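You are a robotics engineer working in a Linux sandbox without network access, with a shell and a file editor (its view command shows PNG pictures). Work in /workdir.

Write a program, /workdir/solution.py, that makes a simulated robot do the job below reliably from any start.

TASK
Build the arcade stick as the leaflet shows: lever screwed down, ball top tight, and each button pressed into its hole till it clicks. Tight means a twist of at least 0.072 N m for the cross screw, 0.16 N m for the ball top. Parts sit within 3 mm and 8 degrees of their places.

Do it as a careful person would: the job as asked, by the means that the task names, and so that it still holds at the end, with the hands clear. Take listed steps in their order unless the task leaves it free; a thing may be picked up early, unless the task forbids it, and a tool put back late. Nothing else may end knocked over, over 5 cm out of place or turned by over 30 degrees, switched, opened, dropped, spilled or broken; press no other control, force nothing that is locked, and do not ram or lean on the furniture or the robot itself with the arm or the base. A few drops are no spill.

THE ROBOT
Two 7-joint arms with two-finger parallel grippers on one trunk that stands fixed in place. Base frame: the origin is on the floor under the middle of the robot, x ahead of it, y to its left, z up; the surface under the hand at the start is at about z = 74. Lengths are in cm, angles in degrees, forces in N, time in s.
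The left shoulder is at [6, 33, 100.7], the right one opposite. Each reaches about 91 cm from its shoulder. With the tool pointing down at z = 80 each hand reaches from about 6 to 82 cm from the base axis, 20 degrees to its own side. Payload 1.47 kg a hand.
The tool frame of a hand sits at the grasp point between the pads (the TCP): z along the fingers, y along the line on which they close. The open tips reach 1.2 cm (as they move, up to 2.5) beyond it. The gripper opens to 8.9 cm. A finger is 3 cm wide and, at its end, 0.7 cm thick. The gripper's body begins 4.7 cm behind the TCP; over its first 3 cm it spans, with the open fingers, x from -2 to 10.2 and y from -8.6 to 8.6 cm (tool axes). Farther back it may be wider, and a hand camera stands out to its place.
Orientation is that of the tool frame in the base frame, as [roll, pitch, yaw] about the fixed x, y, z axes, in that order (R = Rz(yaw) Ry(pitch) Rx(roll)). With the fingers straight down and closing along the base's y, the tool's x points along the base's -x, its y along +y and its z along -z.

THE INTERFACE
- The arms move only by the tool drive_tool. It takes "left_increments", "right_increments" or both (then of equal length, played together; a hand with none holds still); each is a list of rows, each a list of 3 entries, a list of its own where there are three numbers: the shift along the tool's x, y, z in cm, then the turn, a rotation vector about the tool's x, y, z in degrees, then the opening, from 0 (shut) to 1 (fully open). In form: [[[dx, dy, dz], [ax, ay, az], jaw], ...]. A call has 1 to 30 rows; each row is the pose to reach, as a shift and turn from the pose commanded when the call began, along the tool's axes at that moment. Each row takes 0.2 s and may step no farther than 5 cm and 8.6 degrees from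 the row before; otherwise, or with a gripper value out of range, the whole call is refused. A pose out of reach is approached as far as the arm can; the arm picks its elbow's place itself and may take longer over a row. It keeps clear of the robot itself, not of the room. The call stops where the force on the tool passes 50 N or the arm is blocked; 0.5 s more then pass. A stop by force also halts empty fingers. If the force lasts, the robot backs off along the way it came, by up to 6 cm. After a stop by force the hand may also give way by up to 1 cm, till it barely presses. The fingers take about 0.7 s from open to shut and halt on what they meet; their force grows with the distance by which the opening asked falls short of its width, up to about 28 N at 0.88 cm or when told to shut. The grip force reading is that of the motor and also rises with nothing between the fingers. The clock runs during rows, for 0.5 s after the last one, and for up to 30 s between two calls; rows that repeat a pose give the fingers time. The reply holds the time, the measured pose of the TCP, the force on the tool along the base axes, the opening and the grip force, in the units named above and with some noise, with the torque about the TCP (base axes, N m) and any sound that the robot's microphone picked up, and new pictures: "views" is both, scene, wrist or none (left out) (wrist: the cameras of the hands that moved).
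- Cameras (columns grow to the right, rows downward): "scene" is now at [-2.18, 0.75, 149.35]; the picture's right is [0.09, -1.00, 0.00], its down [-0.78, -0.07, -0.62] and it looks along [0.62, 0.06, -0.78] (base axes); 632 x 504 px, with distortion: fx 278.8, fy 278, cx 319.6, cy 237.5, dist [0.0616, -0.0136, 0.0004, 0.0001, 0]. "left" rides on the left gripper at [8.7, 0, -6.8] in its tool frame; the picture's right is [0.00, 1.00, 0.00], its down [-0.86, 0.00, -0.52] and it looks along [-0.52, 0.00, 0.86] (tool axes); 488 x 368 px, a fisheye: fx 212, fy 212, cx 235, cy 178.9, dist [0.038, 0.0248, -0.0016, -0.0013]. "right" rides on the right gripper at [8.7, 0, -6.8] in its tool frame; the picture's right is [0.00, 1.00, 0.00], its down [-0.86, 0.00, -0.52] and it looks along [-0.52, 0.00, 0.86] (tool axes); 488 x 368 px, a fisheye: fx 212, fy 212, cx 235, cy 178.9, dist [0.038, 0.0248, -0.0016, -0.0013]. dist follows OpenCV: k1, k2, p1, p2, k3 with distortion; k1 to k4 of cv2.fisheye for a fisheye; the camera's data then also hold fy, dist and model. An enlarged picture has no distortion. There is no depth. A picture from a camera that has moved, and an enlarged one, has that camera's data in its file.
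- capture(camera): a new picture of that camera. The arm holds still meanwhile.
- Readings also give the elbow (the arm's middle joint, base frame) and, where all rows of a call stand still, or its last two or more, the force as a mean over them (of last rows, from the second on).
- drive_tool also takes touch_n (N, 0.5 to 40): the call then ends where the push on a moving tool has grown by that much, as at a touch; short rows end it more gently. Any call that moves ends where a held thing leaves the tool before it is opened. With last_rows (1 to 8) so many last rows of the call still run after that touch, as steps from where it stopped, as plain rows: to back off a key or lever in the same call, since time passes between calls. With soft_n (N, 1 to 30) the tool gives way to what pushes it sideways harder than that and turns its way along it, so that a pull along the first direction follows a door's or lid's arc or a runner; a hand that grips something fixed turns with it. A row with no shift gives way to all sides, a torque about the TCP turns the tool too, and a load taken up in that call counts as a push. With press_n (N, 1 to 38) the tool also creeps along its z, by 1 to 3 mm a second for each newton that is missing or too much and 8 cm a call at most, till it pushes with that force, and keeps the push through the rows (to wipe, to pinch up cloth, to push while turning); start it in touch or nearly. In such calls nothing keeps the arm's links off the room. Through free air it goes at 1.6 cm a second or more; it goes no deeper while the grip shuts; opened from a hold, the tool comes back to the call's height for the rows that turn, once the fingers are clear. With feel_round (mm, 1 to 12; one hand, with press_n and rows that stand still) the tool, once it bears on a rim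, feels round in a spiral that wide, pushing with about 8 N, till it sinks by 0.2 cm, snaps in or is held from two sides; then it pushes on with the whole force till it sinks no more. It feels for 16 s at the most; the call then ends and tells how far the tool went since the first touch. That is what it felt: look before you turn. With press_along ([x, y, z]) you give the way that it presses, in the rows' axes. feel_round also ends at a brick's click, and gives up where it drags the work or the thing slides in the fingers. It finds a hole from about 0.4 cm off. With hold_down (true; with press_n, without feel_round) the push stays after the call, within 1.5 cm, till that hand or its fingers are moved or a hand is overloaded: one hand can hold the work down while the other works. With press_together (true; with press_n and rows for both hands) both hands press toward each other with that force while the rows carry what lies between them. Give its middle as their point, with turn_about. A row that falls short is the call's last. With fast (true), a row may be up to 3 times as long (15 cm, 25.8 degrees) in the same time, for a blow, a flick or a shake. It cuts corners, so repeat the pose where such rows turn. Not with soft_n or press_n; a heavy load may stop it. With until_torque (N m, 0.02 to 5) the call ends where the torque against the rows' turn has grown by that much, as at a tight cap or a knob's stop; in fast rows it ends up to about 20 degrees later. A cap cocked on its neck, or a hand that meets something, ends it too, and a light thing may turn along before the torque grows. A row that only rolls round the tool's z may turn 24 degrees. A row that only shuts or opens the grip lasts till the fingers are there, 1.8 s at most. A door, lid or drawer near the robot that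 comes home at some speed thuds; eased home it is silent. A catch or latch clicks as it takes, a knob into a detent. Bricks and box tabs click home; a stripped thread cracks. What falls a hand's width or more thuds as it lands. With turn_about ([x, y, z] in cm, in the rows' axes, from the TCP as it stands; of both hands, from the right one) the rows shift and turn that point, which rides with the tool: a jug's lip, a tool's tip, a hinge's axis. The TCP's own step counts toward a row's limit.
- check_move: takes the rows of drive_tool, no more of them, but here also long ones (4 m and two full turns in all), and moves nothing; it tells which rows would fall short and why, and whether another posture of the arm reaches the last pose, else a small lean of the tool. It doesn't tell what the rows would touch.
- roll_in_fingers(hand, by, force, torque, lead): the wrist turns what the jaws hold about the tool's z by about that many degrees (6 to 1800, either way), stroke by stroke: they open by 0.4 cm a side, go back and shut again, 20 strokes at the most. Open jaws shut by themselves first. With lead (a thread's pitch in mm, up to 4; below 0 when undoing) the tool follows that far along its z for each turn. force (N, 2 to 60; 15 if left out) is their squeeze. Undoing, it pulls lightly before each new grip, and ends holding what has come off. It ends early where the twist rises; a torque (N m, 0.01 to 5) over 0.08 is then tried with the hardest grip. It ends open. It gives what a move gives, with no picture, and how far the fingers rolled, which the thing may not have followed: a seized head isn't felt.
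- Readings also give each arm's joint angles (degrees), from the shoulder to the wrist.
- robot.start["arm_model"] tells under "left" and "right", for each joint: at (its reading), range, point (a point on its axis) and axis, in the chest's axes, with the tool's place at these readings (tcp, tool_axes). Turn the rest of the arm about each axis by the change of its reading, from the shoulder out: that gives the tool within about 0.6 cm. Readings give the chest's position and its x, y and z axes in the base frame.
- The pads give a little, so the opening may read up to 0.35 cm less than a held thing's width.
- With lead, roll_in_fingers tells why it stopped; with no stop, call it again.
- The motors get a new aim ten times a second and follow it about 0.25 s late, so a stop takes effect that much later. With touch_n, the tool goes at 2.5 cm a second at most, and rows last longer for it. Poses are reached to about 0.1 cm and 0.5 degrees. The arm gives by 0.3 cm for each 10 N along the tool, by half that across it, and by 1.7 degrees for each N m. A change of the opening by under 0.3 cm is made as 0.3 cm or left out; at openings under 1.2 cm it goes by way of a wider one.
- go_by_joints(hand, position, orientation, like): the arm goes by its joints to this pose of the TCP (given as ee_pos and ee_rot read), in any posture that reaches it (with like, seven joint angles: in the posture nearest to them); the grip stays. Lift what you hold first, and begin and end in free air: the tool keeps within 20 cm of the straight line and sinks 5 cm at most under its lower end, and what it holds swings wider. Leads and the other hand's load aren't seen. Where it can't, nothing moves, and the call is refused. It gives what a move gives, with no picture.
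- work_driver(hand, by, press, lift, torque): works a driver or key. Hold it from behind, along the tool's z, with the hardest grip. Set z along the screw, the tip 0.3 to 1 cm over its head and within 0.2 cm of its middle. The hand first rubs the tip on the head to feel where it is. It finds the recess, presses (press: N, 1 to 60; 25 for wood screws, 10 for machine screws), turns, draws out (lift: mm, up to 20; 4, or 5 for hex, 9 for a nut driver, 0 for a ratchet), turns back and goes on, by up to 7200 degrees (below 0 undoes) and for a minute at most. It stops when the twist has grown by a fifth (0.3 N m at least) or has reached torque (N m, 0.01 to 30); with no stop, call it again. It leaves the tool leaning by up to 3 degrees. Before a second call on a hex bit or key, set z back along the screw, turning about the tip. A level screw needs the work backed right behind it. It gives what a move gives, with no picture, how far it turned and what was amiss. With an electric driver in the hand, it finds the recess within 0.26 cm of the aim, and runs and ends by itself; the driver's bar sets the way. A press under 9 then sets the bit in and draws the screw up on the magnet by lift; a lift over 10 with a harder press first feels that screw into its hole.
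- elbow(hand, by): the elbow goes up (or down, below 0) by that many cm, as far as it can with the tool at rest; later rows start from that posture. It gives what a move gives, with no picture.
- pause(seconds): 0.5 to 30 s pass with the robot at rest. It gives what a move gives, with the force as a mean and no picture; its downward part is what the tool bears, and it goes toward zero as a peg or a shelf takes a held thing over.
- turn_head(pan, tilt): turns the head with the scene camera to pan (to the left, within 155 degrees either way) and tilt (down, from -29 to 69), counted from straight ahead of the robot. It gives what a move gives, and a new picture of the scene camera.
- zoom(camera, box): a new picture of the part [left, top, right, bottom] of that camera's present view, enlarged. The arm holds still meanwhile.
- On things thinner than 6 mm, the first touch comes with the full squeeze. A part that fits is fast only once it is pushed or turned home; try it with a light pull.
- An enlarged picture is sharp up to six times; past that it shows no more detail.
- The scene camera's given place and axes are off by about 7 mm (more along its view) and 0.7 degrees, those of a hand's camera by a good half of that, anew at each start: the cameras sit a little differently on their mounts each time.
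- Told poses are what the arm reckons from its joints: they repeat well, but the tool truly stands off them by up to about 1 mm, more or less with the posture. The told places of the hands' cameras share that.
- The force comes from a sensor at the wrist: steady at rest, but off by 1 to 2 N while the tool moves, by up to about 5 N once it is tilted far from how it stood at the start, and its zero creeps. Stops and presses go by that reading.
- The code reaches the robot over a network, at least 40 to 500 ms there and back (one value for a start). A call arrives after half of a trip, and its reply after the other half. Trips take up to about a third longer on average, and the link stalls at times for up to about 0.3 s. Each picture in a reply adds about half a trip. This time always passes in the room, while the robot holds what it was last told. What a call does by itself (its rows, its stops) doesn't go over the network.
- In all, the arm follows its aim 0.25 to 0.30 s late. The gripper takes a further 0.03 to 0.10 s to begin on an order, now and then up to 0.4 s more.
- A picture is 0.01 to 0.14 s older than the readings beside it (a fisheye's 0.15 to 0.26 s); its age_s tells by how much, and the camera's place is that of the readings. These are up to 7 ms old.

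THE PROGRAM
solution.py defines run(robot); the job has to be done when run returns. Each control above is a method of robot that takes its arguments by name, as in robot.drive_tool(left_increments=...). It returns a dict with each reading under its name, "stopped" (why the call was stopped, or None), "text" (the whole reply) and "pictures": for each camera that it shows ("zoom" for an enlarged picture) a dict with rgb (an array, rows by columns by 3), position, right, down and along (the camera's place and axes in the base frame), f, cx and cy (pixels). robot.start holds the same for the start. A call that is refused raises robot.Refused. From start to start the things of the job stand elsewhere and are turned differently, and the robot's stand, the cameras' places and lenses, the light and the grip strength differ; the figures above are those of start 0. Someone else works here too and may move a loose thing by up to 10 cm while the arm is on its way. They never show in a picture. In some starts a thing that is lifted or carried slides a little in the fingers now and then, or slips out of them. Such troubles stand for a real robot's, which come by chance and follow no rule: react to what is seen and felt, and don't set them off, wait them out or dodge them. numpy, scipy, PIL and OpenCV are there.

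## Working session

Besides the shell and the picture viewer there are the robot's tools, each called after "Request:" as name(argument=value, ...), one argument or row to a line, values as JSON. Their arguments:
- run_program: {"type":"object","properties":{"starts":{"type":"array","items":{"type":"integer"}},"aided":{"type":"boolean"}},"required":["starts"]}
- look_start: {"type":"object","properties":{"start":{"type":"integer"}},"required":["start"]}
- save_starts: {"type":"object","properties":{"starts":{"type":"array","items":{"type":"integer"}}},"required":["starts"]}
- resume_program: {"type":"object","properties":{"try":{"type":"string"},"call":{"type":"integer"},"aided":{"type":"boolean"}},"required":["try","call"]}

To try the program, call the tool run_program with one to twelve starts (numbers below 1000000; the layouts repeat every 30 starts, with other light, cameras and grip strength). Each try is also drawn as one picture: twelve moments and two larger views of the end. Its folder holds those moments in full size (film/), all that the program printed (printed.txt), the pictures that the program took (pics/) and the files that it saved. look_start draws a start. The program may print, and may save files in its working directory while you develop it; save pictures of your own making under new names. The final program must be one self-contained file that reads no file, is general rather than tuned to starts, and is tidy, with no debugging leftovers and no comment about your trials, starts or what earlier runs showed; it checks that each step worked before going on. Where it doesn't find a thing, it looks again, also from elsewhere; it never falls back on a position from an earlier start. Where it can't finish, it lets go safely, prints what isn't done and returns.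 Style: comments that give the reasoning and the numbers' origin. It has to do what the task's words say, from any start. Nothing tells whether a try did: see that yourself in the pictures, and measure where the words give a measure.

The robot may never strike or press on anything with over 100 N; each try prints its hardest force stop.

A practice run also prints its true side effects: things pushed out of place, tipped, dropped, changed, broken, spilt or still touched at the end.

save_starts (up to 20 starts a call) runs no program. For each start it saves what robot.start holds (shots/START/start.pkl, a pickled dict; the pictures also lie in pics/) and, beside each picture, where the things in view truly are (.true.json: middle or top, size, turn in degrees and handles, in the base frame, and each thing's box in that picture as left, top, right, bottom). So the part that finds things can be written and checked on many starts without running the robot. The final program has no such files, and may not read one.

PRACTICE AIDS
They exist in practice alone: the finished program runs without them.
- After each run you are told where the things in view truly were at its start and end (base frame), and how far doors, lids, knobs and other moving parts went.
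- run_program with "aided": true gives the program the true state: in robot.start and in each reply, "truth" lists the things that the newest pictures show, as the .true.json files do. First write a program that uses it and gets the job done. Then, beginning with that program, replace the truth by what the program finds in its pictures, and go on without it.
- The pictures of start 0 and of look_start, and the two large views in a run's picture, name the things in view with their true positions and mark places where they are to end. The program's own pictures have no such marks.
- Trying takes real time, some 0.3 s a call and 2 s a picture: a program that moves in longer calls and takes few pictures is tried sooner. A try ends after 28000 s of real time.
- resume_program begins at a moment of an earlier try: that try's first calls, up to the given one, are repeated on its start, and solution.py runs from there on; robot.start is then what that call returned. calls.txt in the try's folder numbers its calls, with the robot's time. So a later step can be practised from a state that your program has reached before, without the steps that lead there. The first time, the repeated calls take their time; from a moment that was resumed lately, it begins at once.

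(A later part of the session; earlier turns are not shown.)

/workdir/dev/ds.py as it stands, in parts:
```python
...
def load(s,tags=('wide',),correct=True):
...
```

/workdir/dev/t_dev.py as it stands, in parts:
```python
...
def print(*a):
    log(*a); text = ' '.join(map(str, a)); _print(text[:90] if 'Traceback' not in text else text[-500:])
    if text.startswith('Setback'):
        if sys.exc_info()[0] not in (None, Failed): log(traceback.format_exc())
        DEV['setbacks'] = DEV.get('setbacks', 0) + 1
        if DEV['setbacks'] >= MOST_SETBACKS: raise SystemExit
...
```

Request:
run_program(
  starts=[144,145,146,147,148,149,165,173,169,153,154,158],
  aided=true,
)

```text
start 144: the program ran to its end; ended at 1045 s after 675 calls; force stops 0; side effects: none; picture: runs/038_start144/film.png
truly, at the start (base frame, cm): arcade stick case middle [59.9, 7.9, 76.6], turned 84.0 degrees; joystick lever middle [60.1, 35.6, 77.7], turned -69.0 degrees; dust washer middle [70.0, 35.9, 76.9], turned -90.0 degrees; ball top middle [76.1, 35.9, 75.7], turned 104.0 degrees; pink push button middle [81.8, -24.0, 75.6], turned -63.0 degrees; white push button middle [50.3, -12.4, 75.6], turned 101.0 degrees; green push button middle [55.2, -34.3, 75.6], turned 69.0 degrees; blue push button middle [57.9, -20.6, 75.6], turned 43.0 degrees; red push button middle [46.9, -29.2, 75.6], turned -175.0 degrees; grey push button middle [43.2, -14.1, 75.6], turned 92.0 degrees; orange push button middle [63.7, -13.3, 75.6], turned 115.0 degrees; yellow push button middle [70.1, -17.8, 75.6], turned -49.0 degrees; electric cross screwdriver middle [45.8, 41.3, 89.9], turned -101.0 degrees; way bar (green end pushed in: it drives in; red: o middle [45.4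, 41.4, 84.8], slid to 0.5 (shut -0.5, open 0.5); electric cross screwdriver shaft middle [45.9, 41.3, 79.5], turned to -0.0 degrees (shut 0.0, open 360.0); tool block middle [45.9, 41.3, 77.5], turned -101.0 degrees
truly, at the end (base frame, cm): arcade stick case middle [59.2, 8.5, 76.6], turned 81.0 degrees; joystick lever middle [57.7, 0.5, 79.9], turned -100.0 degrees; dust washer middle [70.0, 35.9, 76.9], turned -90.0 degrees; ball top middle [76.1, 35.9, 75.7], turned 104.0 degrees; pink push button middle [81.8, -24.0, 75.6], turned -63.0 degrees; white push button middle [50.3, -12.4, 75.6], turned 101.0 degrees; green push button middle [55.2, -34.3, 75.6], turned 69.0 degrees; blue push button middle [57.9, -20.6, 75.6], turned 43.0 degrees; red push button middle [46.9, -29.2, 75.6], turned -175.0 degrees; grey push button middle [43.2, -14.1, 75.6], turned 92.0 degrees; orange push button middle [63.7, -13.3, 75.6], turned 115.0 degrees; yellow push button middle [70.1, -17.8, 75.6], turned -49.0 degrees; electric cross screwdriver middle [45.8, 41.3, 89.9], turned -101.0 degrees; way bar (green end pushed in: it drives in; red: o middle [45.4, 41.4, 84.8], slid to 0.5 (shut -0.5, open 0.5); electric cross screwdriver shaft middle [45.9, 41.3, 79.5], turned to -0.0 degrees (shut 0.0, open 360.0); tool block middle [45.9, 41.3, 77.5], turned -101.0 degrees
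truly, parts that move: way bar (green end pushed in: it drives in; red: o slides from -5 (shut) to 5 (open) mm: 5 at the start, 5 to 5 on the way, 5 at the end; electric cross screwdriver shaft turns from 0 (shut) to 360 (open) degrees: -0 at the start, -0 to -0 on the way, -0 at the end
Setback: the first screw has slipped out of the fingers.
Setback: the second screw is nowhere to be seen.
Setback: the second screw is nowhere to be seen.
Setback: the second screw is nowhere to be seen.

start 145: the program ran to its end; ended at 1469 s after 921 calls; force stops 0; side effects: none; picture: runs/038_start145/film.png
truly, at the start (base frame, cm): arcade stick case middle [50.8, 5.0, 76.6], turned -158.0 degrees; joystick lever middle [59.6, 33.3, 77.7], turned -45.0 degrees; dust washer middle [75.1, 34.7, 76.9], turned -70.0 degrees; ball top middle [68.9, 48.7, 75.7], turned 104.0 degrees; pink push button middle [31.6, -12.9, 75.6], turned -44.0 degrees; white push button middle [77.0, -7.6, 75.6], turned 14.0 degrees; green push button middle [55.8, -25.1, 75.6], turned 16.0 degrees; blue push button middle [68.0, -17.6, 75.6], turned 2.0 degrees; red push button middle [55.8, -15.1, 75.6], turned -129.0 degrees; grey push button middle [64.3, -26.7, 75.6], turned -109.0 degrees; orange push button middle [71.3, -5.5, 75.6], turned 6.0 degrees; yellow push button middle [85.7, -19.4, 75.6], turned -166.0 degrees; electric cross screwdriver middle [44.9, 29.7, 89.9], turned -67.0 degrees; way bar (green end pushed in: it drives in; red: o middle [44.5, 29.5, 84.8], slid to 0.5 (shut -0.5, open 0.5); electric cross screwdriver shaft middle [45.0, 29.7, 79.5], turned to -0.0 degrees (shut 0.0, open 360.0); tool block middle [45.0, 29.7, 77.5], turned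 -67.0 degrees
truly, at the end (base frame, cm): arcade stick case middle [50.9, 5.1, 76.6], turned -158.0 degrees; joystick lever middle [58.5, 8.0, 79.9], turned -157.0 degrees; dust washer middle [58.5, 8.0, 80.0], turned -74.0 degrees; cross screw middle [59.7, 4.9, 79.0], turned 0.0 degrees; ball top middle [58.5, 8.0, 84.3], turned 73.0 degrees; pink push button middle [41.0, 4.0, 78.4], turned -37.0 degrees; white push button middle [50.5, -2.0, 78.4], turned 19.0 degrees; green push button middle [42.3, -0.2, 78.4], turned 39.0 degrees; blue push button middle [48.3, 8.3, 78.4], turned 57.0 degrees; red push button middle [49.4, 4.0, 78.4], turned -106.0 degrees; grey push button middle [46.4, -3.7, 78.4], turned -90.0 degrees; orange push button middle [44.9, 5.6, 78.4], turned 39.0 degrees; yellow push button middle [46.1, 1.4, 78.4], turned 141.0 degrees; electric cross screwdriver middle [45.2, 29.6, 89.9], turned -67.0 degrees; way bar (green end pushed in: it drives in; red: o middle [44.6, 29.4, 84.9], slid to 0.5 (shut -0.5, open 0.5); electric cross screwdriver shaft middle [45.0, 29.7, 79.5], turned to -4624.0 degrees (shut 0.0, open 360.0)
truly, parts that move: way bar (green end pushed in: it drives in; red: o slides from -5 (shut) to 5 (open) mm: 5 at the start, 5 to 5 on the way, 5 at the end; electric cross screwdriver shaft turns from 0 (shut) to 360 (open) degrees: -0 at the start, -4624 to -0 on the way, -4624 at the end
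Setback: the second screw has not dropped into its place.
The arcade stick is built.

start 146: the program ran to its end; ended at 881 s after 562 calls; force stops 0; side effects: none; picture: runs/038_start146/film.png
truly, at the start (base frame, cm): arcade stick case middle [51.0, 11.4, 76.6], turned 160.0 degrees; joystick lever middle [55.6, 29.8, 77.7], turned -95.0 degrees; dust washer middle [74.6, 36.0, 76.9], turned -107.0 degrees; ball top middle [78.2, 44.6, 75.7], turned 110.0 degrees; pink push button middle [68.1, -23.6, 75.6], turned -170.0 degrees; white push button middle [68.9, -18.3, 75.6], turned 115.0 degrees; green push button middle [44.5, -16.4, 75.6], turned 157.0 degrees; blue push button middle [73.9, 10.6, 75.6], turned 62.0 degrees; red push button middle [79.2, -29.5, 75.6], turned 59.0 degrees; grey push button middle [56.3, -8.0, 75.6], turned 28.0 degrees; orange push button middle [56.8, -35.5, 75.6], turned 157.0 degrees; yellow push button middle [72.5, -11.7, 75.6], turned 9.0 degrees; electric cross screwdriver middle [53.2, 39.7, 89.9], turned -96.0 degrees; way bar (green end pushed in: it drives in; red: o middle [52.8, 39.7, 84.8], slid to 0.5 (shut -0.5, open 0.5); electric cross screwdriver shaft middle [53.3, 39.7, 79.5], turned to -0.0 degrees (shut 0.0, open 360.0); tool block middle [53.3, 39.7, 77.5], turned -96.0 degrees
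truly, at the end (base frame, cm): arcade stick case middle [51.0, 11.4, 76.6], turned 160.0 degrees; joystick lever middle [58.7, 8.6, 79.9], turned 160.0 degrees; cross screw middle [80.8, 19.3, 74.4], turned 34.0 degrees; cross screw middle [57.5, 5.4, 79.5], turned 113.0 degrees; ball top middle [78.2, 44.6, 75.7], turned 110.0 degrees; pink push button middle [68.1, -23.6, 75.6], turned -170.0 degrees; white push button middle [68.9, -18.3, 75.6], turned 115.0 degrees; green push button middle [44.5, -16.4, 75.6], turned 157.0 degrees; blue push button middle [73.9, 10.6, 75.6], turned 62.0 degrees; red push button middle [79.2, -29.5, 75.6], turned 59.0 degrees; grey push button middle [56.3, -8.0, 75.6], turned 28.0 degrees; orange push button middle [56.8, -35.5, 75.6], turned 157.0 degrees; yellow push button middle [72.5, -11.7, 75.6], turned 9.0 degrees; arcade stick leaflet middle [93.0, 4.4, 87.3], turned -90.0 degrees; screw holder middle [74.2, 34.7, 75.6], turned -107.0 degrees; electric cross screwdriver middle [53.2, 39.7, 89.9], turned -96.0 degrees
truly, parts that move: way bar (green end pushed in: it drives in; red: o slides from -5 (shut) to 5 (open) mm: 5 at the start, 5 to 5 on the way, 5 at the end; electric cross screwdriver shaft turns from 0 (shut) to 360 (open) degrees: -0 at the start, -0 to -0 on the way, -0 at the end
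Setback: neither hand can get at the second screw.
Setback: neither hand can get at the second screw.
Setback: neither hand can get at the second screw.
Setback: neither hand can get at the second screw.

start 147: the program ran to its end; ended at 1342 s after 675 calls; force stops 0; side effects: none; picture: runs/038_start147/film.png
truly, at the start (base frame, cm): arcade stick case middle [53.7, 1.2, 76.6], turned -15.0 degrees; joystick lever middle [86.0, 31.2, 77.7], turned -26.0 degrees; dust washer middle [64.7, 24.9, 76.9], turned -87.0 degrees; ball top middle [69.2, 40.9, 75.7], turned -14.0 degrees; pink push button middle [74.4, -26.2, 75.6], turned 52.0 degrees; white push button middle [62.2, -27.4, 75.6], turned -73.0 degrees; green push button middle [63.5, -20.7, 75.6], turned -108.0 degrees; blue push button middle [46.9, -15.9, 75.6], turned -102.0 degrees; red push button middle [74.5, 0.5, 75.6], turned 157.0 degrees; grey push button middle [71.0, -15.5, 75.6], turned 119.0 degrees; orange push button middle [74.2, 17.8, 75.6], turned 37.0 degrees; yellow push button middle [54.5, -16.9, 75.6], turned 175.0 degrees; electric cross screwdriver middle [47.1, 30.6, 89.9], turned -117.0 degrees; way bar (green end pushed in: it drives in; red: o middle [46.7, 30.8, 84.8], slid to 0.5 (shut -0.5, open 0.5); electric cross screwdriver shaft middle [47.2, 30.6, 79.5], turned to -0.0 degrees (shut 0.0, open 360.0); tool block middle [47.2, 30.6, 77.5], turned -117.0 degrees
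truly, at the end (base frame, cm): arcade stick case middle [53.7, 1.3, 76.6], turned -15.0 degrees; joystick lever middle [45.9, 3.5, 79.9], turned -16.0 degrees; dust washer middle [45.9, 3.5, 80.0], turned -87.0 degrees; ball top middle [45.9, 3.5, 84.3], turned -37.0 degrees; pink push button middle [62.2, -4.0, 78.4], turned 108.0 degrees; white push button middle [58.3, 6.6, 78.4], turned -43.0 degrees; green push button middle [63.8, 0.2, 78.4], turned -107.0 degrees; blue push button middle [53.8, -2.9, 78.4], turned -79.0 degrees; red push button middle [55.5, 1.2, 78.4], turned 159.0 degrees; grey push button middle [62.6, 5.4, 78.4], turned 117.0 degrees; orange push button middle [58.2, -2.9, 78.4], turned -37.0 degrees; yellow push button middle [59.7, 1.3, 78.4], turned -171.0 degrees; electric cross screwdriver middle [47.0, 30.5, 89.9], turned -116.0 degrees; way bar (green end pushed in: it drives in; red: o middle [46.6, 30.8, 84.8], slid to 0.5 (shut -0.5, open 0.5); electric cross screwdriver shaft middle [47.1, 30.6, 79.5], turned to -4652.5 degrees (shut 0.0, open 360.0); tool block middle [47.2, 30.6, 77.5], turned -117.0 degrees
truly, parts that move: way bar (green end pushed in: it drives in; red: o slides from -5 (shut) to 5 (open) mm: 5 at the start, 5 to 5 on the way, 5 at the end; electric cross screwdriver shaft turns from 0 (shut) to 360 (open) degrees: -0 at the start, -4652.5 to -0 on the way, -4652.5 at the end
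The arcade stick is built.

start 148: the program ran to its end; ended at 1740 s after 1061 calls; force stops 0; side effects: none; picture: runs/038_start148/film.png
truly, at the start (base frame, cm): arcade stick case middle [68.3, -1.2, 76.6], turned 6.0 degrees; joystick lever middle [70.3, 14.6, 77.7], turned 108.0 degrees; dust washer middle [80.0, 20.9, 76.9], turned -90.0 degrees; ball top middle [59.1, 15.5, 75.7], turned -173.0 degrees; pink push button middle [68.9, -25.6, 75.6], turned -103.0 degrees; white push button middle [76.4, -52.8, 75.6], turned 135.0 degrees; green push button middle [54.1, -29.5, 75.6], turned 160.0 degrees; blue push button middle [62.4, -53.2, 75.6], turned -4.0 degrees; red push button middle [62.0, -25.9, 75.6], turned -6.0 degrees; grey push button middle [84.4, -41.0, 75.6], turned 161.0 degrees; orange push button middle [74.4, -33.5, 75.6], turned 15.0 degrees; yellow push button middle [60.1, -19.6, 75.6], turned -143.0 degrees; electric cross screwdriver middle [63.8, 27.4, 89.9], turned -88.0 degrees; way bar (green end pushed in: it drives in; red: o middle [63.3, 27.4, 84.8], slid to 0.5 (shut -0.5, open 0.5); tool block middle [63.9, 27.4, 77.5], turned -88.0 degrees; screw holder middle [80.0, 19.5, 75.6], turned -90.0 degrees
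truly, at the end (base frame, cm): arcade stick case middle [58.1, -6.2, 76.6], turned 4.0 degrees; joystick lever middle [50.0, -6.7, 79.9], turned 4.0 degrees; dust washer middle [50.0, -6.6, 80.0], turned -177.0 degrees; ball top middle [50.0, -6.7, 84.3], turned -164.0 degrees; pink push button middle [67.8, -8.3, 78.4], turned -143.0 degrees; white push button middle [60.6, 0.4, 78.4], turned -173.0 degrees; green push button middle [67.9, -3.9, 78.4], turned 178.0 degrees; blue push button middle [59.5, -10.1, 78.4], turned 89.0 degrees; red push button middle [59.8, -5.7, 78.4], turned 22.0 degrees; grey push button middle [65.1, 0.7, 78.4], turned -165.0 degrees; orange push button middle [63.6, -8.6, 78.4], turned 32.0 degrees; yellow push button middle [63.7, -4.2, 78.4], turned -50.0 degrees; electric cross screwdriver middle [64.1, 27.5, 89.9], turned -88.0 degrees
truly, parts that move: way bar (green end pushed in: it drives in; red: o slides from -5 (shut) to 5 (open) mm: 5 at the start, 5 to 5 on the way, 5 at the end; electric cross screwdriver shaft turns from 0 (shut) to 360 (open) degrees: -0 at the start, -4578.2 to -0 on the way, -4578.2 at the end
Setback: the left hand finds no clear way.
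Setback: the left hand finds no clear way.
Setback: the fingers did not get hold of the second screw.
The arcade stick is built.

start 149: the program ran to its end; ended at 1628 s after 1047 calls; force stops 0; side effects: none; picture: runs/038_start149/film.png
truly, at the start (base frame, cm): arcade stick case middle [67.2, 10.7, 76.6], turned 0.0 degrees; joystick lever middle [62.5, 25.6, 77.7], turned -60.0 degrees; dust washer middle [71.8, 32.1, 76.9], turned -92.0 degrees; ball top middle [70.4, 40.5, 75.7], turned -93.0 degrees; pink push button middle [70.6, -19.6, 75.6], turned -97.0 degrees; white push button middle [66.9, -34.7, 75.6], turned -137.0 degrees; green push button middle [77.9, -23.5, 75.6], turned 32.0 degrees; blue push button middle [59.8, -26.0, 75.6], turned -31.0 degrees; red push button middle [52.1, -18.7, 75.6], turned 11.0 degrees; grey push button middle [43.3, -20.1, 75.6], turned 126.0 degrees; orange push button middle [46.7, -2.9, 75.6], turned -108.0 degrees; yellow push button middle [63.4, -17.8, 75.6], turned -61.0 degrees; electric cross screwdriver middle [56.4, 37.4, 89.9], turned -82.0 degrees; way bar (green end pushed in: it drives in; red: o middle [55.9, 37.3, 84.8], slid to 0.5 (shut -0.5, open 0.5); electric cross screwdriver shaft middle [56.5, 37.4, 79.5], turned to -0.0 degrees (shut 0.0, open 360.0); tool block middle [56.5, 37.4, 77.5], turned -82.0 degrees
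truly, at the end (base frame, cm): arcade stick case middle [60.1, 10.9, 76.6], turned -2.0 degrees; joystick lever middle [52.0, 11.2, 79.9], turned 178.0 degrees; dust washer middle [52.1, 11.2, 80.0], turned -95.0 degrees; ball top middle [52.0, 11.2, 84.3], turned -52.0 degrees; pink push button middle [69.6, 7.8, 78.4], turned -83.0 degrees; white push button middle [63.3, 17.2, 78.4], turned -92.0 degrees; green push button middle [70.2, 12.2, 78.4], turned 45.0 degrees; blue push button middle [61.2, 6.9, 78.4], turned 35.0 degrees; red push button middle [61.9, 11.3, 78.4], turned 39.0 degrees; grey push button middle [67.8, 17.1, 78.4], turned 171.0 degrees; orange push button middle [65.4, 8.0, 78.4], turned -110.0 degrees; yellow push button middle [66.0, 12.3, 78.4], turned -36.0 degrees; electric cross screwdriver middle [56.6, 37.2, 89.9], turned -82.0 degrees; way bar (green end pushed in: it drives in; red: o middle [56.0, 37.3, 84.9], slid to 0.5 (shut -0.5, open 0.5); electric cross screwdriver shaft middle [56.4, 37.4, 79.5], turned to -4738.7 degrees (shut 0.0, open 360.0); tool block middle [56.3, 37.4, 77.5], turned -82.0 degrees
truly, parts that move: way bar (green end pushed in: it drives in; red: o slides from -5 (shut) to 5 (open) mm: 5 at the start, 5 to 5 on the way, 5 at the end; electric cross screwdriver shaft turns from 0 (shut) to 360 (open) degrees: -0 at the start, -4738.7 to -0 on the way, -4738.7 at the end
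Setback: the lever has slipped out of the fingers.
Setback: the blue is not where it was.
The arcade stick is built.

start 165: the program ran to its end; ended at 941 s after 585 calls; force stops 0; side effects: none; picture: runs/038_start165/film.png
truly, at the start (base frame, cm): arcade stick case middle [69.2, -3.9, 76.6], turned 91.0 degrees; joystick lever middle [48.3, 10.8, 77.7], turned 94.0 degrees; dust washer middle [74.8, 26.7, 76.9], turned -94.0 degrees; cross screw middle [56.7, 14.4, 74.4], turned -152.0 degrees; cross screw middle [60.5, 20.3, 74.3], turned 104.0 degrees; ball top middle [74.8, 38.1, 75.6], turned 139.0 degrees; pink push button middle [45.5, -0.8, 75.6], turned -108.0 degrees; white push button middle [64.2, -30.5, 75.6], turned -67.0 degrees; green push button middle [73.9, -41.7, 75.6], turned 17.0 degrees; blue push button middle [49.9, -12.5, 75.6], turned 145.0 degrees; red push button middle [45.5, -46.0, 75.6], turned 65.0 degrees; grey push button middle [37.7, -21.7, 75.6], turned -153.0 degrees; orange push button middle [55.0, 2.3, 75.6], turned -115.0 degrees; yellow push button middle [39.5, -27.4, 75.6], turned -38.0 degrees; electric cross screwdriver middle [54.2, 31.5, 89.9], turned -108.0 degrees; way bar (green end pushed in: it drives in; red: o middle [53.8, 31.7, 84.8], slid to 0.5 (shut -0.5, open 0.5)
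truly, at the end (base frame, cm): arcade stick case middle [53.5, -0.4, 76.6], turned 76.0 degrees; joystick lever middle [51.4, -8.2, 79.9], turned 76.0 degrees; dust washer middle [74.8, 26.7, 76.9], turned -94.0 degrees; cross screw middle [48.1, -7.4, 79.5], turned -91.0 degrees; ball top middle [74.8, 38.1, 75.6], turned 139.0 degrees; pink push button middle [39.0, 35.9, 75.6], turned -43.0 degrees; white push button middle [64.2, -30.5, 75.6], turned -67.0 degrees; green push button middle [73.9, -41.7, 75.6], turned 17.0 degrees; blue push button middle [54.0, -24.0, 75.6], turned 125.0 degrees; red push button middle [45.5, -46.0, 75.6], turned 65.0 degrees; grey push button middle [37.7, -21.7, 75.6], turned -153.0 degrees; orange push button middle [39.1, 23.9, 75.6], turned -97.0 degrees; yellow push button middle [39.5, -27.4, 75.6], turned -38.0 degrees; electric cross screwdriver middle [54.2, 31.5, 89.9], turned -108.0 degrees; way bar (green end pushed in: it drives in; red: o middle [53.8, 31.7, 84.8], slid to 0.5 (shut -0.5, open 0.5); electric cross screwdriver shaft middle [54.3, 31.5, 79.5], turned to -0.0 degrees (shut 0.0, open 360.0)
truly, parts that move: way bar (green end pushed in: it drives in; red: o slides from -5 (shut) to 5 (open) mm: 5 at the start, 5 to 5 on the way, 5 at the end; electric cross screwdriver shaft turns from 0 (shut) to 360 (open) degrees: -0 at the start, -0 to -0 on the way, -0 at the end
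Setback: the blue is not where it was.
Setback: the first screw cannot be carried to its place.
Setback: the first screw has slipped out of the fingers.
Setback: the left hand finds no clear way.

start 173: the program ran to its end; ended at 1175 s after 733 calls; force stops 0; side effects: none; picture: runs/038_start173/film.png
truly, at the start (base frame, cm): arcade stick case middle [49.8, -0.6, 76.6], turned 6.0 degrees; joystick lever middle [53.9, 23.3, 77.7], turned -74.0 degrees; dust washer middle [69.0, 25.5, 76.9], turned -89.0 degrees; ball top middle [71.8, 37.2, 75.7], turned -142.0 degrees; pink push button middle [58.0, -16.3, 75.6], turned -59.0 degrees; white push button middle [87.7, -28.7, 75.6], turned -152.0 degrees; green push button middle [60.0, -24.6, 75.6], turned 21.0 degrees; blue push button middle [52.3, -27.9, 75.6], turned 0.0 degrees; red push button middle [72.5, -8.2, 75.6], turned 125.0 degrees; grey push button middle [64.4, -15.1, 75.6], turned 132.0 degrees; orange push button middle [71.8, 4.1, 75.6], turned 163.0 degrees; yellow push button middle [46.2, -31.0, 75.6], turned 97.0 degrees; electric cross screwdriver middle [59.0, 35.8, 89.9], turned -67.0 degrees; way bar (green end pushed in: it drives in; red: o middle [58.5, 35.6, 84.8], slid to 0.5 (shut -0.5, open 0.5); electric cross screwdriver shaft middle [59.0, 35.8, 79.5], turned to -0.0 degrees (shut 0.0, open 360.0); tool block middle [59.0, 35.8, 77.5], turned -67.0 degrees
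truly, at the end (base frame, cm): arcade stick case middle [49.8, -0.6, 76.6], turned 6.0 degrees; joystick lever middle [41.8, -1.3, 79.9], turned -174.0 degrees; dust washer middle [41.8, -1.3, 80.0], turned -85.0 degrees; cross screw middle [42.1, -4.7, 79.0], turned 54.0 degrees; ball top middle [41.8, -1.3, 84.3], turned -56.0 degrees; pink push button middle [58.0, -16.3, 75.6], turned -59.0 degrees; green push button middle [60.0, -24.6, 75.6], turned 21.0 degrees; blue push button middle [52.3, -27.9, 75.6], turned 0.0 degrees; red push button middle [72.5, -8.2, 75.6], turned 125.0 degrees; grey push button middle [64.4, -15.1, 75.6], turned 132.0 degrees; orange push button middle [71.8, 4.1, 75.6], turned 163.0 degrees; yellow push button middle [46.2, -31.0, 75.6], turned 97.0 degrees; arcade stick leaflet middle [89.6, -3.8, 87.3], turned -93.0 degrees; screw holder middle [69.0, 24.1, 75.6], turned -89.0 degrees; electric cross screwdriver middle [59.2, 35.7, 89.9], turned -67.0 degrees; way bar (green end pushed in: it drives in; red: o middle [58.6, 35.5, 84.9], slid to 0.5 (shut -0.5, open 0.5)
truly, parts that move: way bar (green end pushed in: it drives in; red: o slides from -5 (shut) to 5 (open) mm: 5 at the start, 5 to 5 on the way, 5 at the end; electric cross screwdriver shaft turns from 0 (shut) to 360 (open) degrees: -0 at the start, -4668.2 to -0 on the way, -4668.2 at the end
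Setback: neither hand can get at the white.
Setback: neither hand can get at the white.
Setback: neither hand can get at the white.
Setback: neither hand can get at the white.

start 169: the program ran to its end; ended at 1426 s after 778 calls; force stops 0; side effects: none; picture: runs/038_start169/film.png
truly, at the start (base frame, cm): arcade stick case middle [52.3, 1.4, 76.6], turned -4.0 degrees; joystick lever middle [47.5, 23.2, 77.7], turned -131.0 degrees; dust washer middle [73.4, 23.7, 76.9], turned -93.0 degrees; ball top middle [58.3, 24.0, 75.7], turned -116.0 degrees; pink push button middle [42.1, -24.4, 75.6], turned 55.0 degrees; white push button middle [48.6, -21.2, 75.6], turned 164.0 degrees; green push button middle [57.3, -24.6, 75.6], turned -113.0 degrees; blue push button middle [61.4, -13.2, 75.6], turned 32.0 degrees; red push button middle [65.2, -21.3, 75.6], turned 89.0 degrees; grey push button middle [61.5, -30.5, 75.6], turned -75.0 degrees; orange push button middle [78.5, -32.6, 75.6], turned -156.0 degrees; yellow push button middle [68.1, -15.3, 75.6], turned 45.0 degrees; electric cross screwdriver middle [58.4, 35.0, 89.9], turned -99.0 degrees; way bar (green end pushed in: it drives in; red: o middle [58.0, 35.1, 84.8], slid to 0.5 (shut -0.5, open 0.5); electric cross screwdriver shaft middle [58.5, 35.0, 79.5], turned to -0.0 degrees (shut 0.0, open 360.0); tool block middle [58.5, 35.0, 77.5], turned -99.0 degrees
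truly, at the end (base frame, cm): arcade stick case middle [52.3, 1.4, 76.6], turned -4.0 degrees; joystick lever middle [44.2, 2.1, 79.9], turned 176.0 degrees; dust washer middle [44.2, 2.1, 80.0], turned -97.0 degrees; ball top middle [44.2, 2.1, 84.3], turned -171.0 degrees; pink push button middle [61.7, -2.0, 78.4], turned 69.0 degrees; white push button middle [55.8, 7.6, 78.4], turned -165.0 degrees; green push button middle [62.4, 2.3, 78.4], turned -102.0 degrees; blue push button middle [53.2, -2.6, 78.4], turned 116.0 degrees; red push button middle [54.1, 1.7, 78.4], turned 122.0 degrees; grey push button middle [60.2, 7.3, 78.4], turned -51.0 degrees; orange push button middle [57.5, -1.7, 78.4], turned -98.0 degrees; yellow push button middle [58.2, 2.6, 78.4], turned 69.0 degrees; electric cross screwdriver middle [58.5, 35.2, 89.9], turned -99.0 degrees; way bar (green end pushed in: it drives in; red: o middle [57.9, 35.2, 84.9], slid to 0.5 (shut -0.5, open 0.5); electric cross screwdriver shaft middle [58.3, 35.1, 79.5], turned to -4653.6 degrees (shut 0.0, open 360.0); tool block middle [58.3, 35.0, 77.5], turned -99.0 degrees
truly, parts that move: way bar (green end pushed in: it drives in; red: o slides from -5 (shut) to 5 (open) mm: 5 at the start, 5 to 5 on the way, 5 at the end; electric cross screwdriver shaft turns from 0 (shut) to 360 (open) degrees: -0 at the start, -4653.6 to -0 on the way, -4653.6 at the end
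Setback: the white is not where it was.
The arcade stick is built.

start 153: the program ran to its end; ended at 1364 s after 693 calls; force stops 0; side effects: none; picture: runs/038_start153/film.png
truly, at the start (base frame, cm): arcade stick case middle [62.5, 3.0, 76.6], turned -90.0 degrees; joystick lever middle [46.5, 16.1, 77.7], turned -92.0 degrees; dust washer middle [65.8, 35.1, 76.9], turned -88.0 degrees; ball top middle [52.7, 23.0, 75.7], turned 91.0 degrees; pink push button middle [51.8, -16.7, 75.6], turned -2.0 degrees; white push button middle [75.8, -24.9, 75.6], turned 92.0 degrees; green push button middle [41.2, -12.2, 75.6], turned 25.0 degrees; blue push button middle [76.6, 11.4, 75.6], turned -56.0 degrees; red push button middle [75.4, 1.1, 75.6], turned 11.0 degrees; grey push button middle [61.4, -39.7, 75.6], turned -126.0 degrees; orange push button middle [67.6, -24.2, 75.6], turned 106.0 degrees; yellow push button middle [55.4, -32.7, 75.6], turned -44.0 degrees; electric cross screwdriver middle [55.0, 32.9, 89.9], turned -120.0 degrees; way bar (green end pushed in: it drives in; red: o middle [54.6, 33.1, 84.8], slid to 0.5 (shut -0.5, open 0.5); electric cross screwdriver shaft middle [55.1, 32.9, 79.5], turned to -0.0 degrees (shut 0.0, open 360.0); tool block middle [55.1, 32.8, 77.5], turned -120.0 degrees
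truly, at the end (base frame, cm): arcade stick case middle [59.4, 3.1, 76.6], turned -85.0 degrees; joystick lever middle [58.9, 11.2, 79.9], turned -86.0 degrees; dust washer middle [58.9, 11.2, 80.0], turned -84.0 degrees; cross screw middle [62.3, 11.4, 79.0], turned 68.0 degrees; ball top middle [58.9, 11.2, 84.3], turned 174.0 degrees; pink push button middle [57.4, -6.7, 78.4], turned -24.0 degrees; white push button middle [66.0, 0.6, 78.4], turned 127.0 degrees; green push button middle [61.8, -6.8, 78.4], turned 79.0 degrees; blue push button middle [55.5, 1.6, 78.4], turned -69.0 degrees; red push button middle [60.0, 1.3, 78.4], turned 21.0 degrees; grey push button middle [66.4, -3.9, 78.4], turned -48.0 degrees; orange push button middle [57.1, -2.5, 78.4], turned 111.0 degrees; yellow push button middle [61.5, -2.6, 78.4], turned -88.0 degrees; electric cross screwdriver middle [55.1, 32.6, 89.9], turned -120.0 degrees; way bar (green end pushed in: it drives in; red: o middle [54.6, 32.9, 84.9], slid to 0.5 (shut -0.5, open 0.5); electric cross screwdriver shaft middle [55.0, 32.8, 79.5], turned to -4666.3 degrees (shut 0.0, open 360.0)
truly, parts that move: way bar (green end pushed in: it drives in; red: o slides from -5 (shut) to 5 (open) mm: 5 at the start, 5 to 5 on the way, 5 at the end; electric cross screwdriver shaft turns from 0 (shut) to 360 (open) degrees: -0 at the start, -4666.3 to -0 on the way, -4666.3 at the end
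The arcade stick is built.

start 154: the program ran to its end; ended at 875 s after 478 calls; force stops 0; side effects: none; picture: runs/038_start154/film.png
truly, at the start (base frame, cm): arcade stick case middle [53.5, -11.8, 76.6], turned 176.0 degrees; joystick lever middle [59.8, 14.3, 77.7], turned -138.0 degrees; dust washer middle [69.8, 23.0, 76.9], turned -97.0 degrees; ball top middle [73.1, 6.6, 75.7], turned 98.0 degrees; pink push button middle [47.9, 4.0, 75.6], turned -97.0 degrees; white push button middle [65.5, -36.5, 75.6], turned 170.0 degrees; green push button middle [61.8, -45.5, 75.6], turned 60.0 degrees; blue push button middle [37.2, -27.8, 75.6], turned -56.0 degrees; red push button middle [62.5, -26.8, 75.6], turned -169.0 degrees; grey push button middle [74.2, -31.0, 75.6], turned -10.0 degrees; orange push button middle [75.2, -20.1, 75.6], turned 40.0 degrees; yellow push button middle [46.4, -29.8, 75.6], turned -108.0 degrees; electric cross screwdriver middle [46.1, 20.0, 89.9], turned -63.0 degrees; way bar (green end pushed in: it drives in; red: o middle [45.7, 19.8, 84.8], slid to 0.5 (shut -0.5, open 0.5); tool block middle [46.2, 20.1, 77.5], turned -63.0 degrees
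truly, at the end (base frame, cm): arcade stick case middle [53.5, -11.8, 76.6], turned 176.0 degrees; joystick lever middle [59.8, 14.3, 77.7], turned -138.0 degrees; dust washer middle [69.8, 23.0, 76.9], turned -97.0 degrees; ball top middle [73.1, 6.6, 75.7], turned 98.0 degrees; pink push button middle [54.2, -36.0, 75.6], turned 166.0 degrees; white push button middle [65.5, -36.5, 75.6], turned 170.0 degrees; green push button middle [61.8, -45.5, 75.6], turned 60.0 degrees; blue push button middle [37.2, -27.8, 75.6], turned -56.0 degrees; red push button middle [62.5, -26.8, 75.6], turned -169.0 degrees; grey push button middle [74.2, -31.0, 75.6], turned -10.0 degrees; orange push button middle [75.2, -20.1, 75.6], turned 40.0 degrees; yellow push button middle [46.4, -29.8, 75.6], turned -108.0 degrees; electric cross screwdriver middle [46.1, 20.0, 89.9], turned -63.0 degrees; way bar (green end pushed in: it drives in; red: o middle [45.7, 19.8, 84.8], slid to 0.5 (shut -0.5, open 0.5); electric cross screwdriver shaft middle [46.2, 20.0, 79.5], turned to -0.0 degrees (shut 0.0, open 360.0); tool block middle [46.2, 20.1, 77.5], turned -63.0 degrees
truly, parts that move: way bar (green end pushed in: it drives in; red: o slides from -5 (shut) to 5 (open) mm: 5 at the start, 5 to 5 on the way, 5 at the end; electric cross screwdriver shaft turns from 0 (shut) to 360 (open) degrees: -0 at the start, -0 to -0 on the way, -0 at the end
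Setback: the pink is not where it was.
Setback: the first screw cannot be carried to its place.
Setback: the first screw cannot be carried to its place.
Setback: the first screw has slipped out of the fingers.

start 158: the program ran to its end; ended at 1153 s after 659 calls; force stops 0; side effects: none; picture: runs/038_start158/film.png
truly, at the start (base frame, cm): arcade stick case middle [55.7, -9.4, 76.6], turned -175.0 degrees; joystick lever middle [50.6, 9.4, 77.7], turned -136.0 degrees; dust washer middle [70.3, 17.7, 76.9], turned -97.0 degrees; ball top middle [74.5, 29.3, 75.7], turned 150.0 degrees; pink push button middle [60.8, -32.0, 75.6], turned 64.0 degrees; white push button middle [54.3, -24.4, 75.6], turned -42.0 degrees; green push button middle [54.8, -37.1, 75.6], turned 21.0 degrees; blue push button middle [71.2, -30.0, 75.6], turned 122.0 degrees; red push button middle [58.7, -57.8, 75.6], turned -174.0 degrees; grey push button middle [55.5, -51.7, 75.6], turned 37.0 degrees; orange push button middle [72.8, -43.1, 75.6], turned 161.0 degrees; yellow push button middle [66.7, -23.2, 75.6], turned -83.0 degrees; electric cross screwdriver middle [55.0, 23.4, 89.9], turned -71.0 degrees; way bar (green end pushed in: it drives in; red: o middle [54.6, 23.3, 84.8], slid to 0.5 (shut -0.5, open 0.5); electric cross screwdriver shaft middle [55.1, 23.4, 79.5], turned to -0.0 degrees (shut 0.0, open 360.0); tool block middle [55.1, 23.5, 77.5], turned -71.0 degrees
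truly, at the end (base frame, cm): arcade stick case middle [48.4, -3.2, 76.6], turned -175.0 degrees; joystick lever middle [56.5, -2.6, 79.9], turned -175.0 degrees; dust washer middle [56.5, -2.6, 80.0], turned -90.0 degrees; ball top middle [56.5, -2.6, 84.3], turned 119.0 degrees; pink push button middle [38.6, -1.2, 78.4], turned 105.0 degrees; white push button middle [45.9, -9.8, 78.4], turned -23.0 degrees; green push button middle [38.6, -5.6, 78.4], turned 41.0 degrees; blue push button middle [46.8, 0.7, 78.4], turned 129.0 degrees; red push button middle [46.6, -3.7, 78.4], turned -110.0 degrees; grey push button middle [41.5, -10.2, 78.4], turned 71.0 degrees; orange push button middle [42.8, -0.9, 78.4], turned -138.0 degrees; yellow push button middle [42.7, -5.3, 78.4], turned -63.0 degrees; electric cross screwdriver middle [55.2, 23.5, 89.9], turned -71.0 degrees; way bar (green end pushed in: it drives in; red: o middle [54.7, 23.3, 84.9], slid to 0.5 (shut -0.5, open 0.5)
truly, parts that move: way bar (green end pushed in: it drives in; red: o slides from -5 (shut) to 5 (open) mm: 5 at the start, 5 to 5 on the way, 5 at the end; electric cross screwdriver shaft turns from 0 (shut) to 360 (open) degrees: -0 at the start, -4684.8 to -0 on the way, -4684.8 at the end
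The arcade stick is built.
```

```bash
cd /workdir
python3 dev/sum.py 038 | cut -c1-170; echo; sed -n '/STEP set_screw_in first/,$p' runs/038_start144/log.txt | cut -c1-175 | grep -v 'sight l \(case\|driver\)'
```

```text
038_start144 [675 1045s] END real 1137 
   [206 346s] !! drive_tool stopped in row 15 (left hand): the held thing left the tool; the commanded pose is now the measured one None 
   [206 346s] Setback: the first screw has slipped out of the fingers. 
   [338 550s]  survey ['second screw MISSING'] set_screw_in:firstx5 
   [423 659s] Setback: the second screw is nowhere to be seen. 
   [549 851s]  survey ['second screw MISSING'] 
   [549 851s] Setback: the second screw is nowhere to be seen. 
   [675 1045s]  survey ['second screw MISSING'] 
   [675 1045s] Setback: the second screw is nowhere to be seen.
038_start145 [921 1469s] END real 1757 
   [286 424s] Setback: the second screw has not dropped into its place. drive_screw:firstx2 set_button_in:whitex4 set_button_in:redx4 
   [918 1462s] The arcade stick is built.
038_start146 [562 880s] END real 925 
   [217 351s] Setback: neither hand can get at the second screw. 
   [332 527s] Setback: neither hand can get at the second screw. 
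   [447 704s] Setback: neither hand can get at the second screw. 
   [562 880s] Setback: neither hand can get at the second screw.
038_start147 [675 1342s] END real 1608 set_button_in:bluex3 
   [673 1336s] The arcade stick is built.
038_start148 [1061 1740s] END real 1938 
   [247 401s] Setback: the left hand finds no clear way. 
   [361 568s] Setback: the left hand finds no clear way. 
   [483 745s] Setback: the fingers did not get hold of the second screw. 
   [1058 1734s] The arcade stick is built.
038_start149 [1047 1628s] END real 1885 
   [188 296s] !! drive_tool stopped in row 12 (left hand): the held thing left the tool; the commanded pose is now the measured one None 
   [188 296s] Setback: the lever has slipped out of the fingers. set_screw_in:firstx5 set_button_in:whitex4 
   [835 1338s] Setback: the blue is not where it was. 
   [1045 1623s] The arcade stick is built.
038_start153 [693 1364s] END real 1636 set_button_in:bluex4 
   [690 1357s] The arcade stick is built.
038_start154 [478 874s] END real 963 
   [147 276s] Setback: the pink is not where it was. 
   [303 579s] Setback: the first screw cannot be carried to its place. 
   [427 804s]  survey ['first screw MISSING'] 
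   [428 808s] Setback: the first screw cannot be carried to its place. 
   [478 874s] !! drive_tool stopped in row 4 (right hand): the held thing left the tool; the commanded pose is now the measured one thud 
   [478 874s]  survey ['first screw MISSING'] 
   [478 874s] Setback: the first screw has slipped out of the fingers.
038_start158 [659 1153s] END real 1381 
   [656 1147s] The arcade stick is built.
038_start165 [585 941s] END real 1027 
   [160 254s] Setback: the blue is not where it was. 
   [345 556s] Setback: the first screw cannot be carried to its place. 
   [348 563s] !! drive_tool stopped in row 19 (left hand): the held thing left the tool; the commanded pose is now the measured one thud 
   [348 563s]  REST FAILED left [-31.4 -36.4  13.9 132.1   8.3  83.5   9.3] [ 35.45  39.22 106.47] 
   [348 563s]  survey ['first screw MISSING'] 
   [348 563s] Setback: the first screw has slipped out of the fingers. 
   [585 941s] Setback: the left hand finds no clear way.
038_start169 [778 1426s] END real 1690 
   [388 810s] Setback: the white is not where it was. set_button_in:greyx4 
   [776 1419s] The arcade stick is built.
038_start173 [733 1175s] END real 1387 
   [442 806s] Setback: neither hand can get at the white. 
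   [539 930s] Setback: neither hand can get at the white. 
   [636 1050s] Setback: neither hand can get at the white. 
   [733 1175s] Setback: neither hand can get at the white.

[182 301s] STEP set_screw_in first screw (real 318)
[186 308s]  sight l first screw #14 q 0.74 err [ 0.02 -0.14 -0.03] tilt 80.0/79
[188 314s]   lower touch off [-0.03 -0.01  0.12] F [-0.5  0.   0.5]
[189 315s]  grip first screw l lean 0 reach 70 w 0.93 at [75.19 20.49 76.54]
[204 342s]  held first screw #16 q 0.74 hold [-1.03  0.08  2.09] z [-0.21  0.   -0.98] err [ 0.01 -0.2  -0.01] tilt 11.6/12
[206 346s] !! drive_tool stopped in row 15 (left hand): the held thing left the tool; the commanded pose is now the measured one None
[206 346s] Setback: the first screw has slipped out of the fingers.
[302 488s]  inspect red [ 46.92 -29.37  74.  ] True #18 q 0.93 err [-0.1   0.06  0.  ] tilt 0.0/0
[313 510s]  inspect ball [76.12 35.86 75.66] True #19 q 0.88 err [ 0.04 -0.05  0.02] tilt 0.0/0
[319 517s]  seat first screw False h -0.18 #21 q 0.33 err [-1.43 -3.35 -0.72] tilt 0.0/80
[327 530s]  inspect first screw [78.02 27.46 74.35] True #23 q 0.57 err [ 0.09 -0.13  0.04] tilt 80.0/80
[338 550s]  inspect second screw [ 72.9  -62.2   74.35] False #25 q 0.13 err [ -3.21 -89.79   0.09] tilt 80.0/80
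[338 550s]  survey ['second screw MISSING']
[345 564s]  sight l first screw #26 q 0.66 err [ 0.14 -0.01  0.05] tilt 80.0/80
[347 569s]   lower touch off [ 0.07 -0.05  0.14] F [-0.5  0.6  1.1]
[348 571s]  grip first screw l lean 0 reach 71 w 0.93 at [77.12 26.36 76.55]
[363 596s]  held first screw #28 q 0.78 hold [-1.04  0.03  2.07] z [-0.13 -0.   -0.99] err [ 0.02 -0.13  0.05] tilt 7.5/7
[367 603s]  held first screw #29 q 0.77 hold [-1.03  0.02  2.09] z [-0.13  0.   -0.99] err [-0.1  -0.07  0.06] tilt 0.4/1
[376 612s]   lower touch off [-0.02  0.02  0.78] F [0.  0.9 0.4]
[381 616s]  held first screw #31 q 0.75 hold [-1.    0.01  2.08] z [-0.13  0.01 -0.99] err [-0.05 -0.02  0.09] tilt 0.5/1
[390 625s]   lower touch off [0.09 0.03 0.77] F [-0.1  0.6  0.6]
[395 629s]  held first screw #33 q 0.86 hold [-1.01  0.01  2.11] z [-0.13  0.01 -0.99] err [-0.1  -0.07  0.03] tilt 0.5/0
[404 639s]   lower touch off [ 0.09 -0.04  0.76] F [0.3 0.6 0.6]
[409 642s]  held first screw #35 q 0.88 hold [-1.  -0.   2.1] z [-0.13  0.02 -0.99] err [-0.07 -0.02  0.05] tilt 0.4/1
[418 652s]   lower free off [0.   0.02 0.01] F [-0.1  0.8  0.5]
[423 659s]  seat first screw True h 0.65 #37 q 0.58 err [ 0.08 -0.02  0.16] tilt 0.0/0
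[423 659s] STEP set_screw_in second screw (real 727)
[423 659s] Setback: the second screw is nowhere to be seen.
[520 799s]  inspect red [ 46.72 -29.34  74.  ] True #39 q 0.89 err [-0.09  0.06 -0.01] tilt 0.0/0
[530 818s]  inspect ball [76.08 35.82 75.66] True #40 q 0.90 err [ 0.03 -0.05  0.01] tilt 0.0/0
[541 837s]  inspect second screw [ 72.8  -62.3   74.35] False #42 q 0.16 err [ 20.28 -63.23  -5.13] tilt 80.0/0
[549 851s]  inspect second screw [66.79 -5.93 74.35] False #44 q 0.07 err [11.28 -7.53 -5.14] tilt 80.0/0
[549 851s]  survey ['second screw MISSING']
[549 851s] Setback: the second screw is nowhere to be seen.
[646 991s]  inspect red [ 47.02 -29.23  74.  ] True #46 q 0.94 err [-0.11  0.04 -0.01] tilt 0.0/0
[656 1011s]  inspect ball [76.09 35.86 75.66] True #47 q 0.96 err [ 0.   -0.07 -0.01] tilt 0.0/0
[667 1034s]  inspect second screw [66.77 -5.91 74.35] False #49 q 0.08 err [11.13 -7.23 -5.14] tilt 80.0/0
[675 1045s]  inspect second screw [ 72.8  -62.3   74.35] False #51 q 0.09 err [ 20.52 -63.11  -5.14] tilt 80.0/0
[675 1045s]  survey ['second screw MISSING']
[675 1045s] Setback: the second screw is nowhere to be seen.
[675 1045s] END real 1137
```

```bash
cd /workdir; ls runs/038_start144/film runs/038_start144/pics | head -30; python3 - <<'E'
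import pickle,glob
for f in sorted(glob.glob('runs/038_start144/v0[12]*.pkl'))[5:]:
    T=pickle.load(open(f,'rb'))[4]; print(f[-28:],[(s['centre'],s['tilt']) for s in T.get('screws',[])])
E
sed -n 204,208p runs/038_start144/calls.txt | cut -c1-200
```

```text
runs/038_start144/film:
00_0s.png
01_34s.png
02_76s.png
03_115s.png
04_165s.png
05_242s.png
06_349s.png
07_477s.png
08_659s.png
09_785s.png
10_917s.png
11_1045s.png

runs/038_start144/pics:
000_left.json
000_left.png
000_right.json
000_right.png
000_scene.json
000_scene.png
009_zoom.json
009_zoom.png
010_zoom.json
010_zoom.png
011_zoom.json
011_zoom.png
016_zoom.json
016_zoom.png
021_zoom.json
start144/v015_sight_case.pkl [([57.9, 8.9, 85.3], 54)]
144/v016_held_firstscrew.pkl [([58.9, 24.8, 82.1], 12)]
art144/v017_sight_driver.pkl [([55.9, 4.3, 79.5], 80)]
tart144/v018_inspect_red.pkl [([55.9, 4.3, 79.5], 80)]
art144/v019_inspect_ball.pkl [([55.9, 4.3, 79.5], 80)]
start144/v020_sight_case.pkl [([55.9, 4.3, 79.5], 80)]
144/v021_seat_firstscrew.pkl [([55.9, 4.3, 79.5], 80)]
/v022_inspect_firstscrew.pkl [([78.1, 27.6, 74.3], 80)]
/v023_inspect_firstscrew.pkl [([78.1, 27.6, 74.3], 80)]
v024_inspect_secondscrew.pkl [([78.1, 27.6, 74.3], 80)]
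v025_inspect_secondscrew.pkl [([78.1, 27.6, 74.3], 80)]
44/v026_sight_firstscrew.pkl [([78.1, 27.6, 74.3], 80)]
start144/v027_sight_case.pkl [([55.9, 4.3, 79.5], 80), ([57.9, 9.0, 85.3], 55)]
144/v028_held_firstscrew.pkl [([58.8, 24.8, 82.0], 7)]
144/v029_held_firstscrew.pkl [([54.6, 1.0, 82.9], 1)]
204 342.0 s zoom
205 342.6 s check_move
206 346.4 s drive_tool
207 348.7 s drive_tool
208 349.0 s check_move
```

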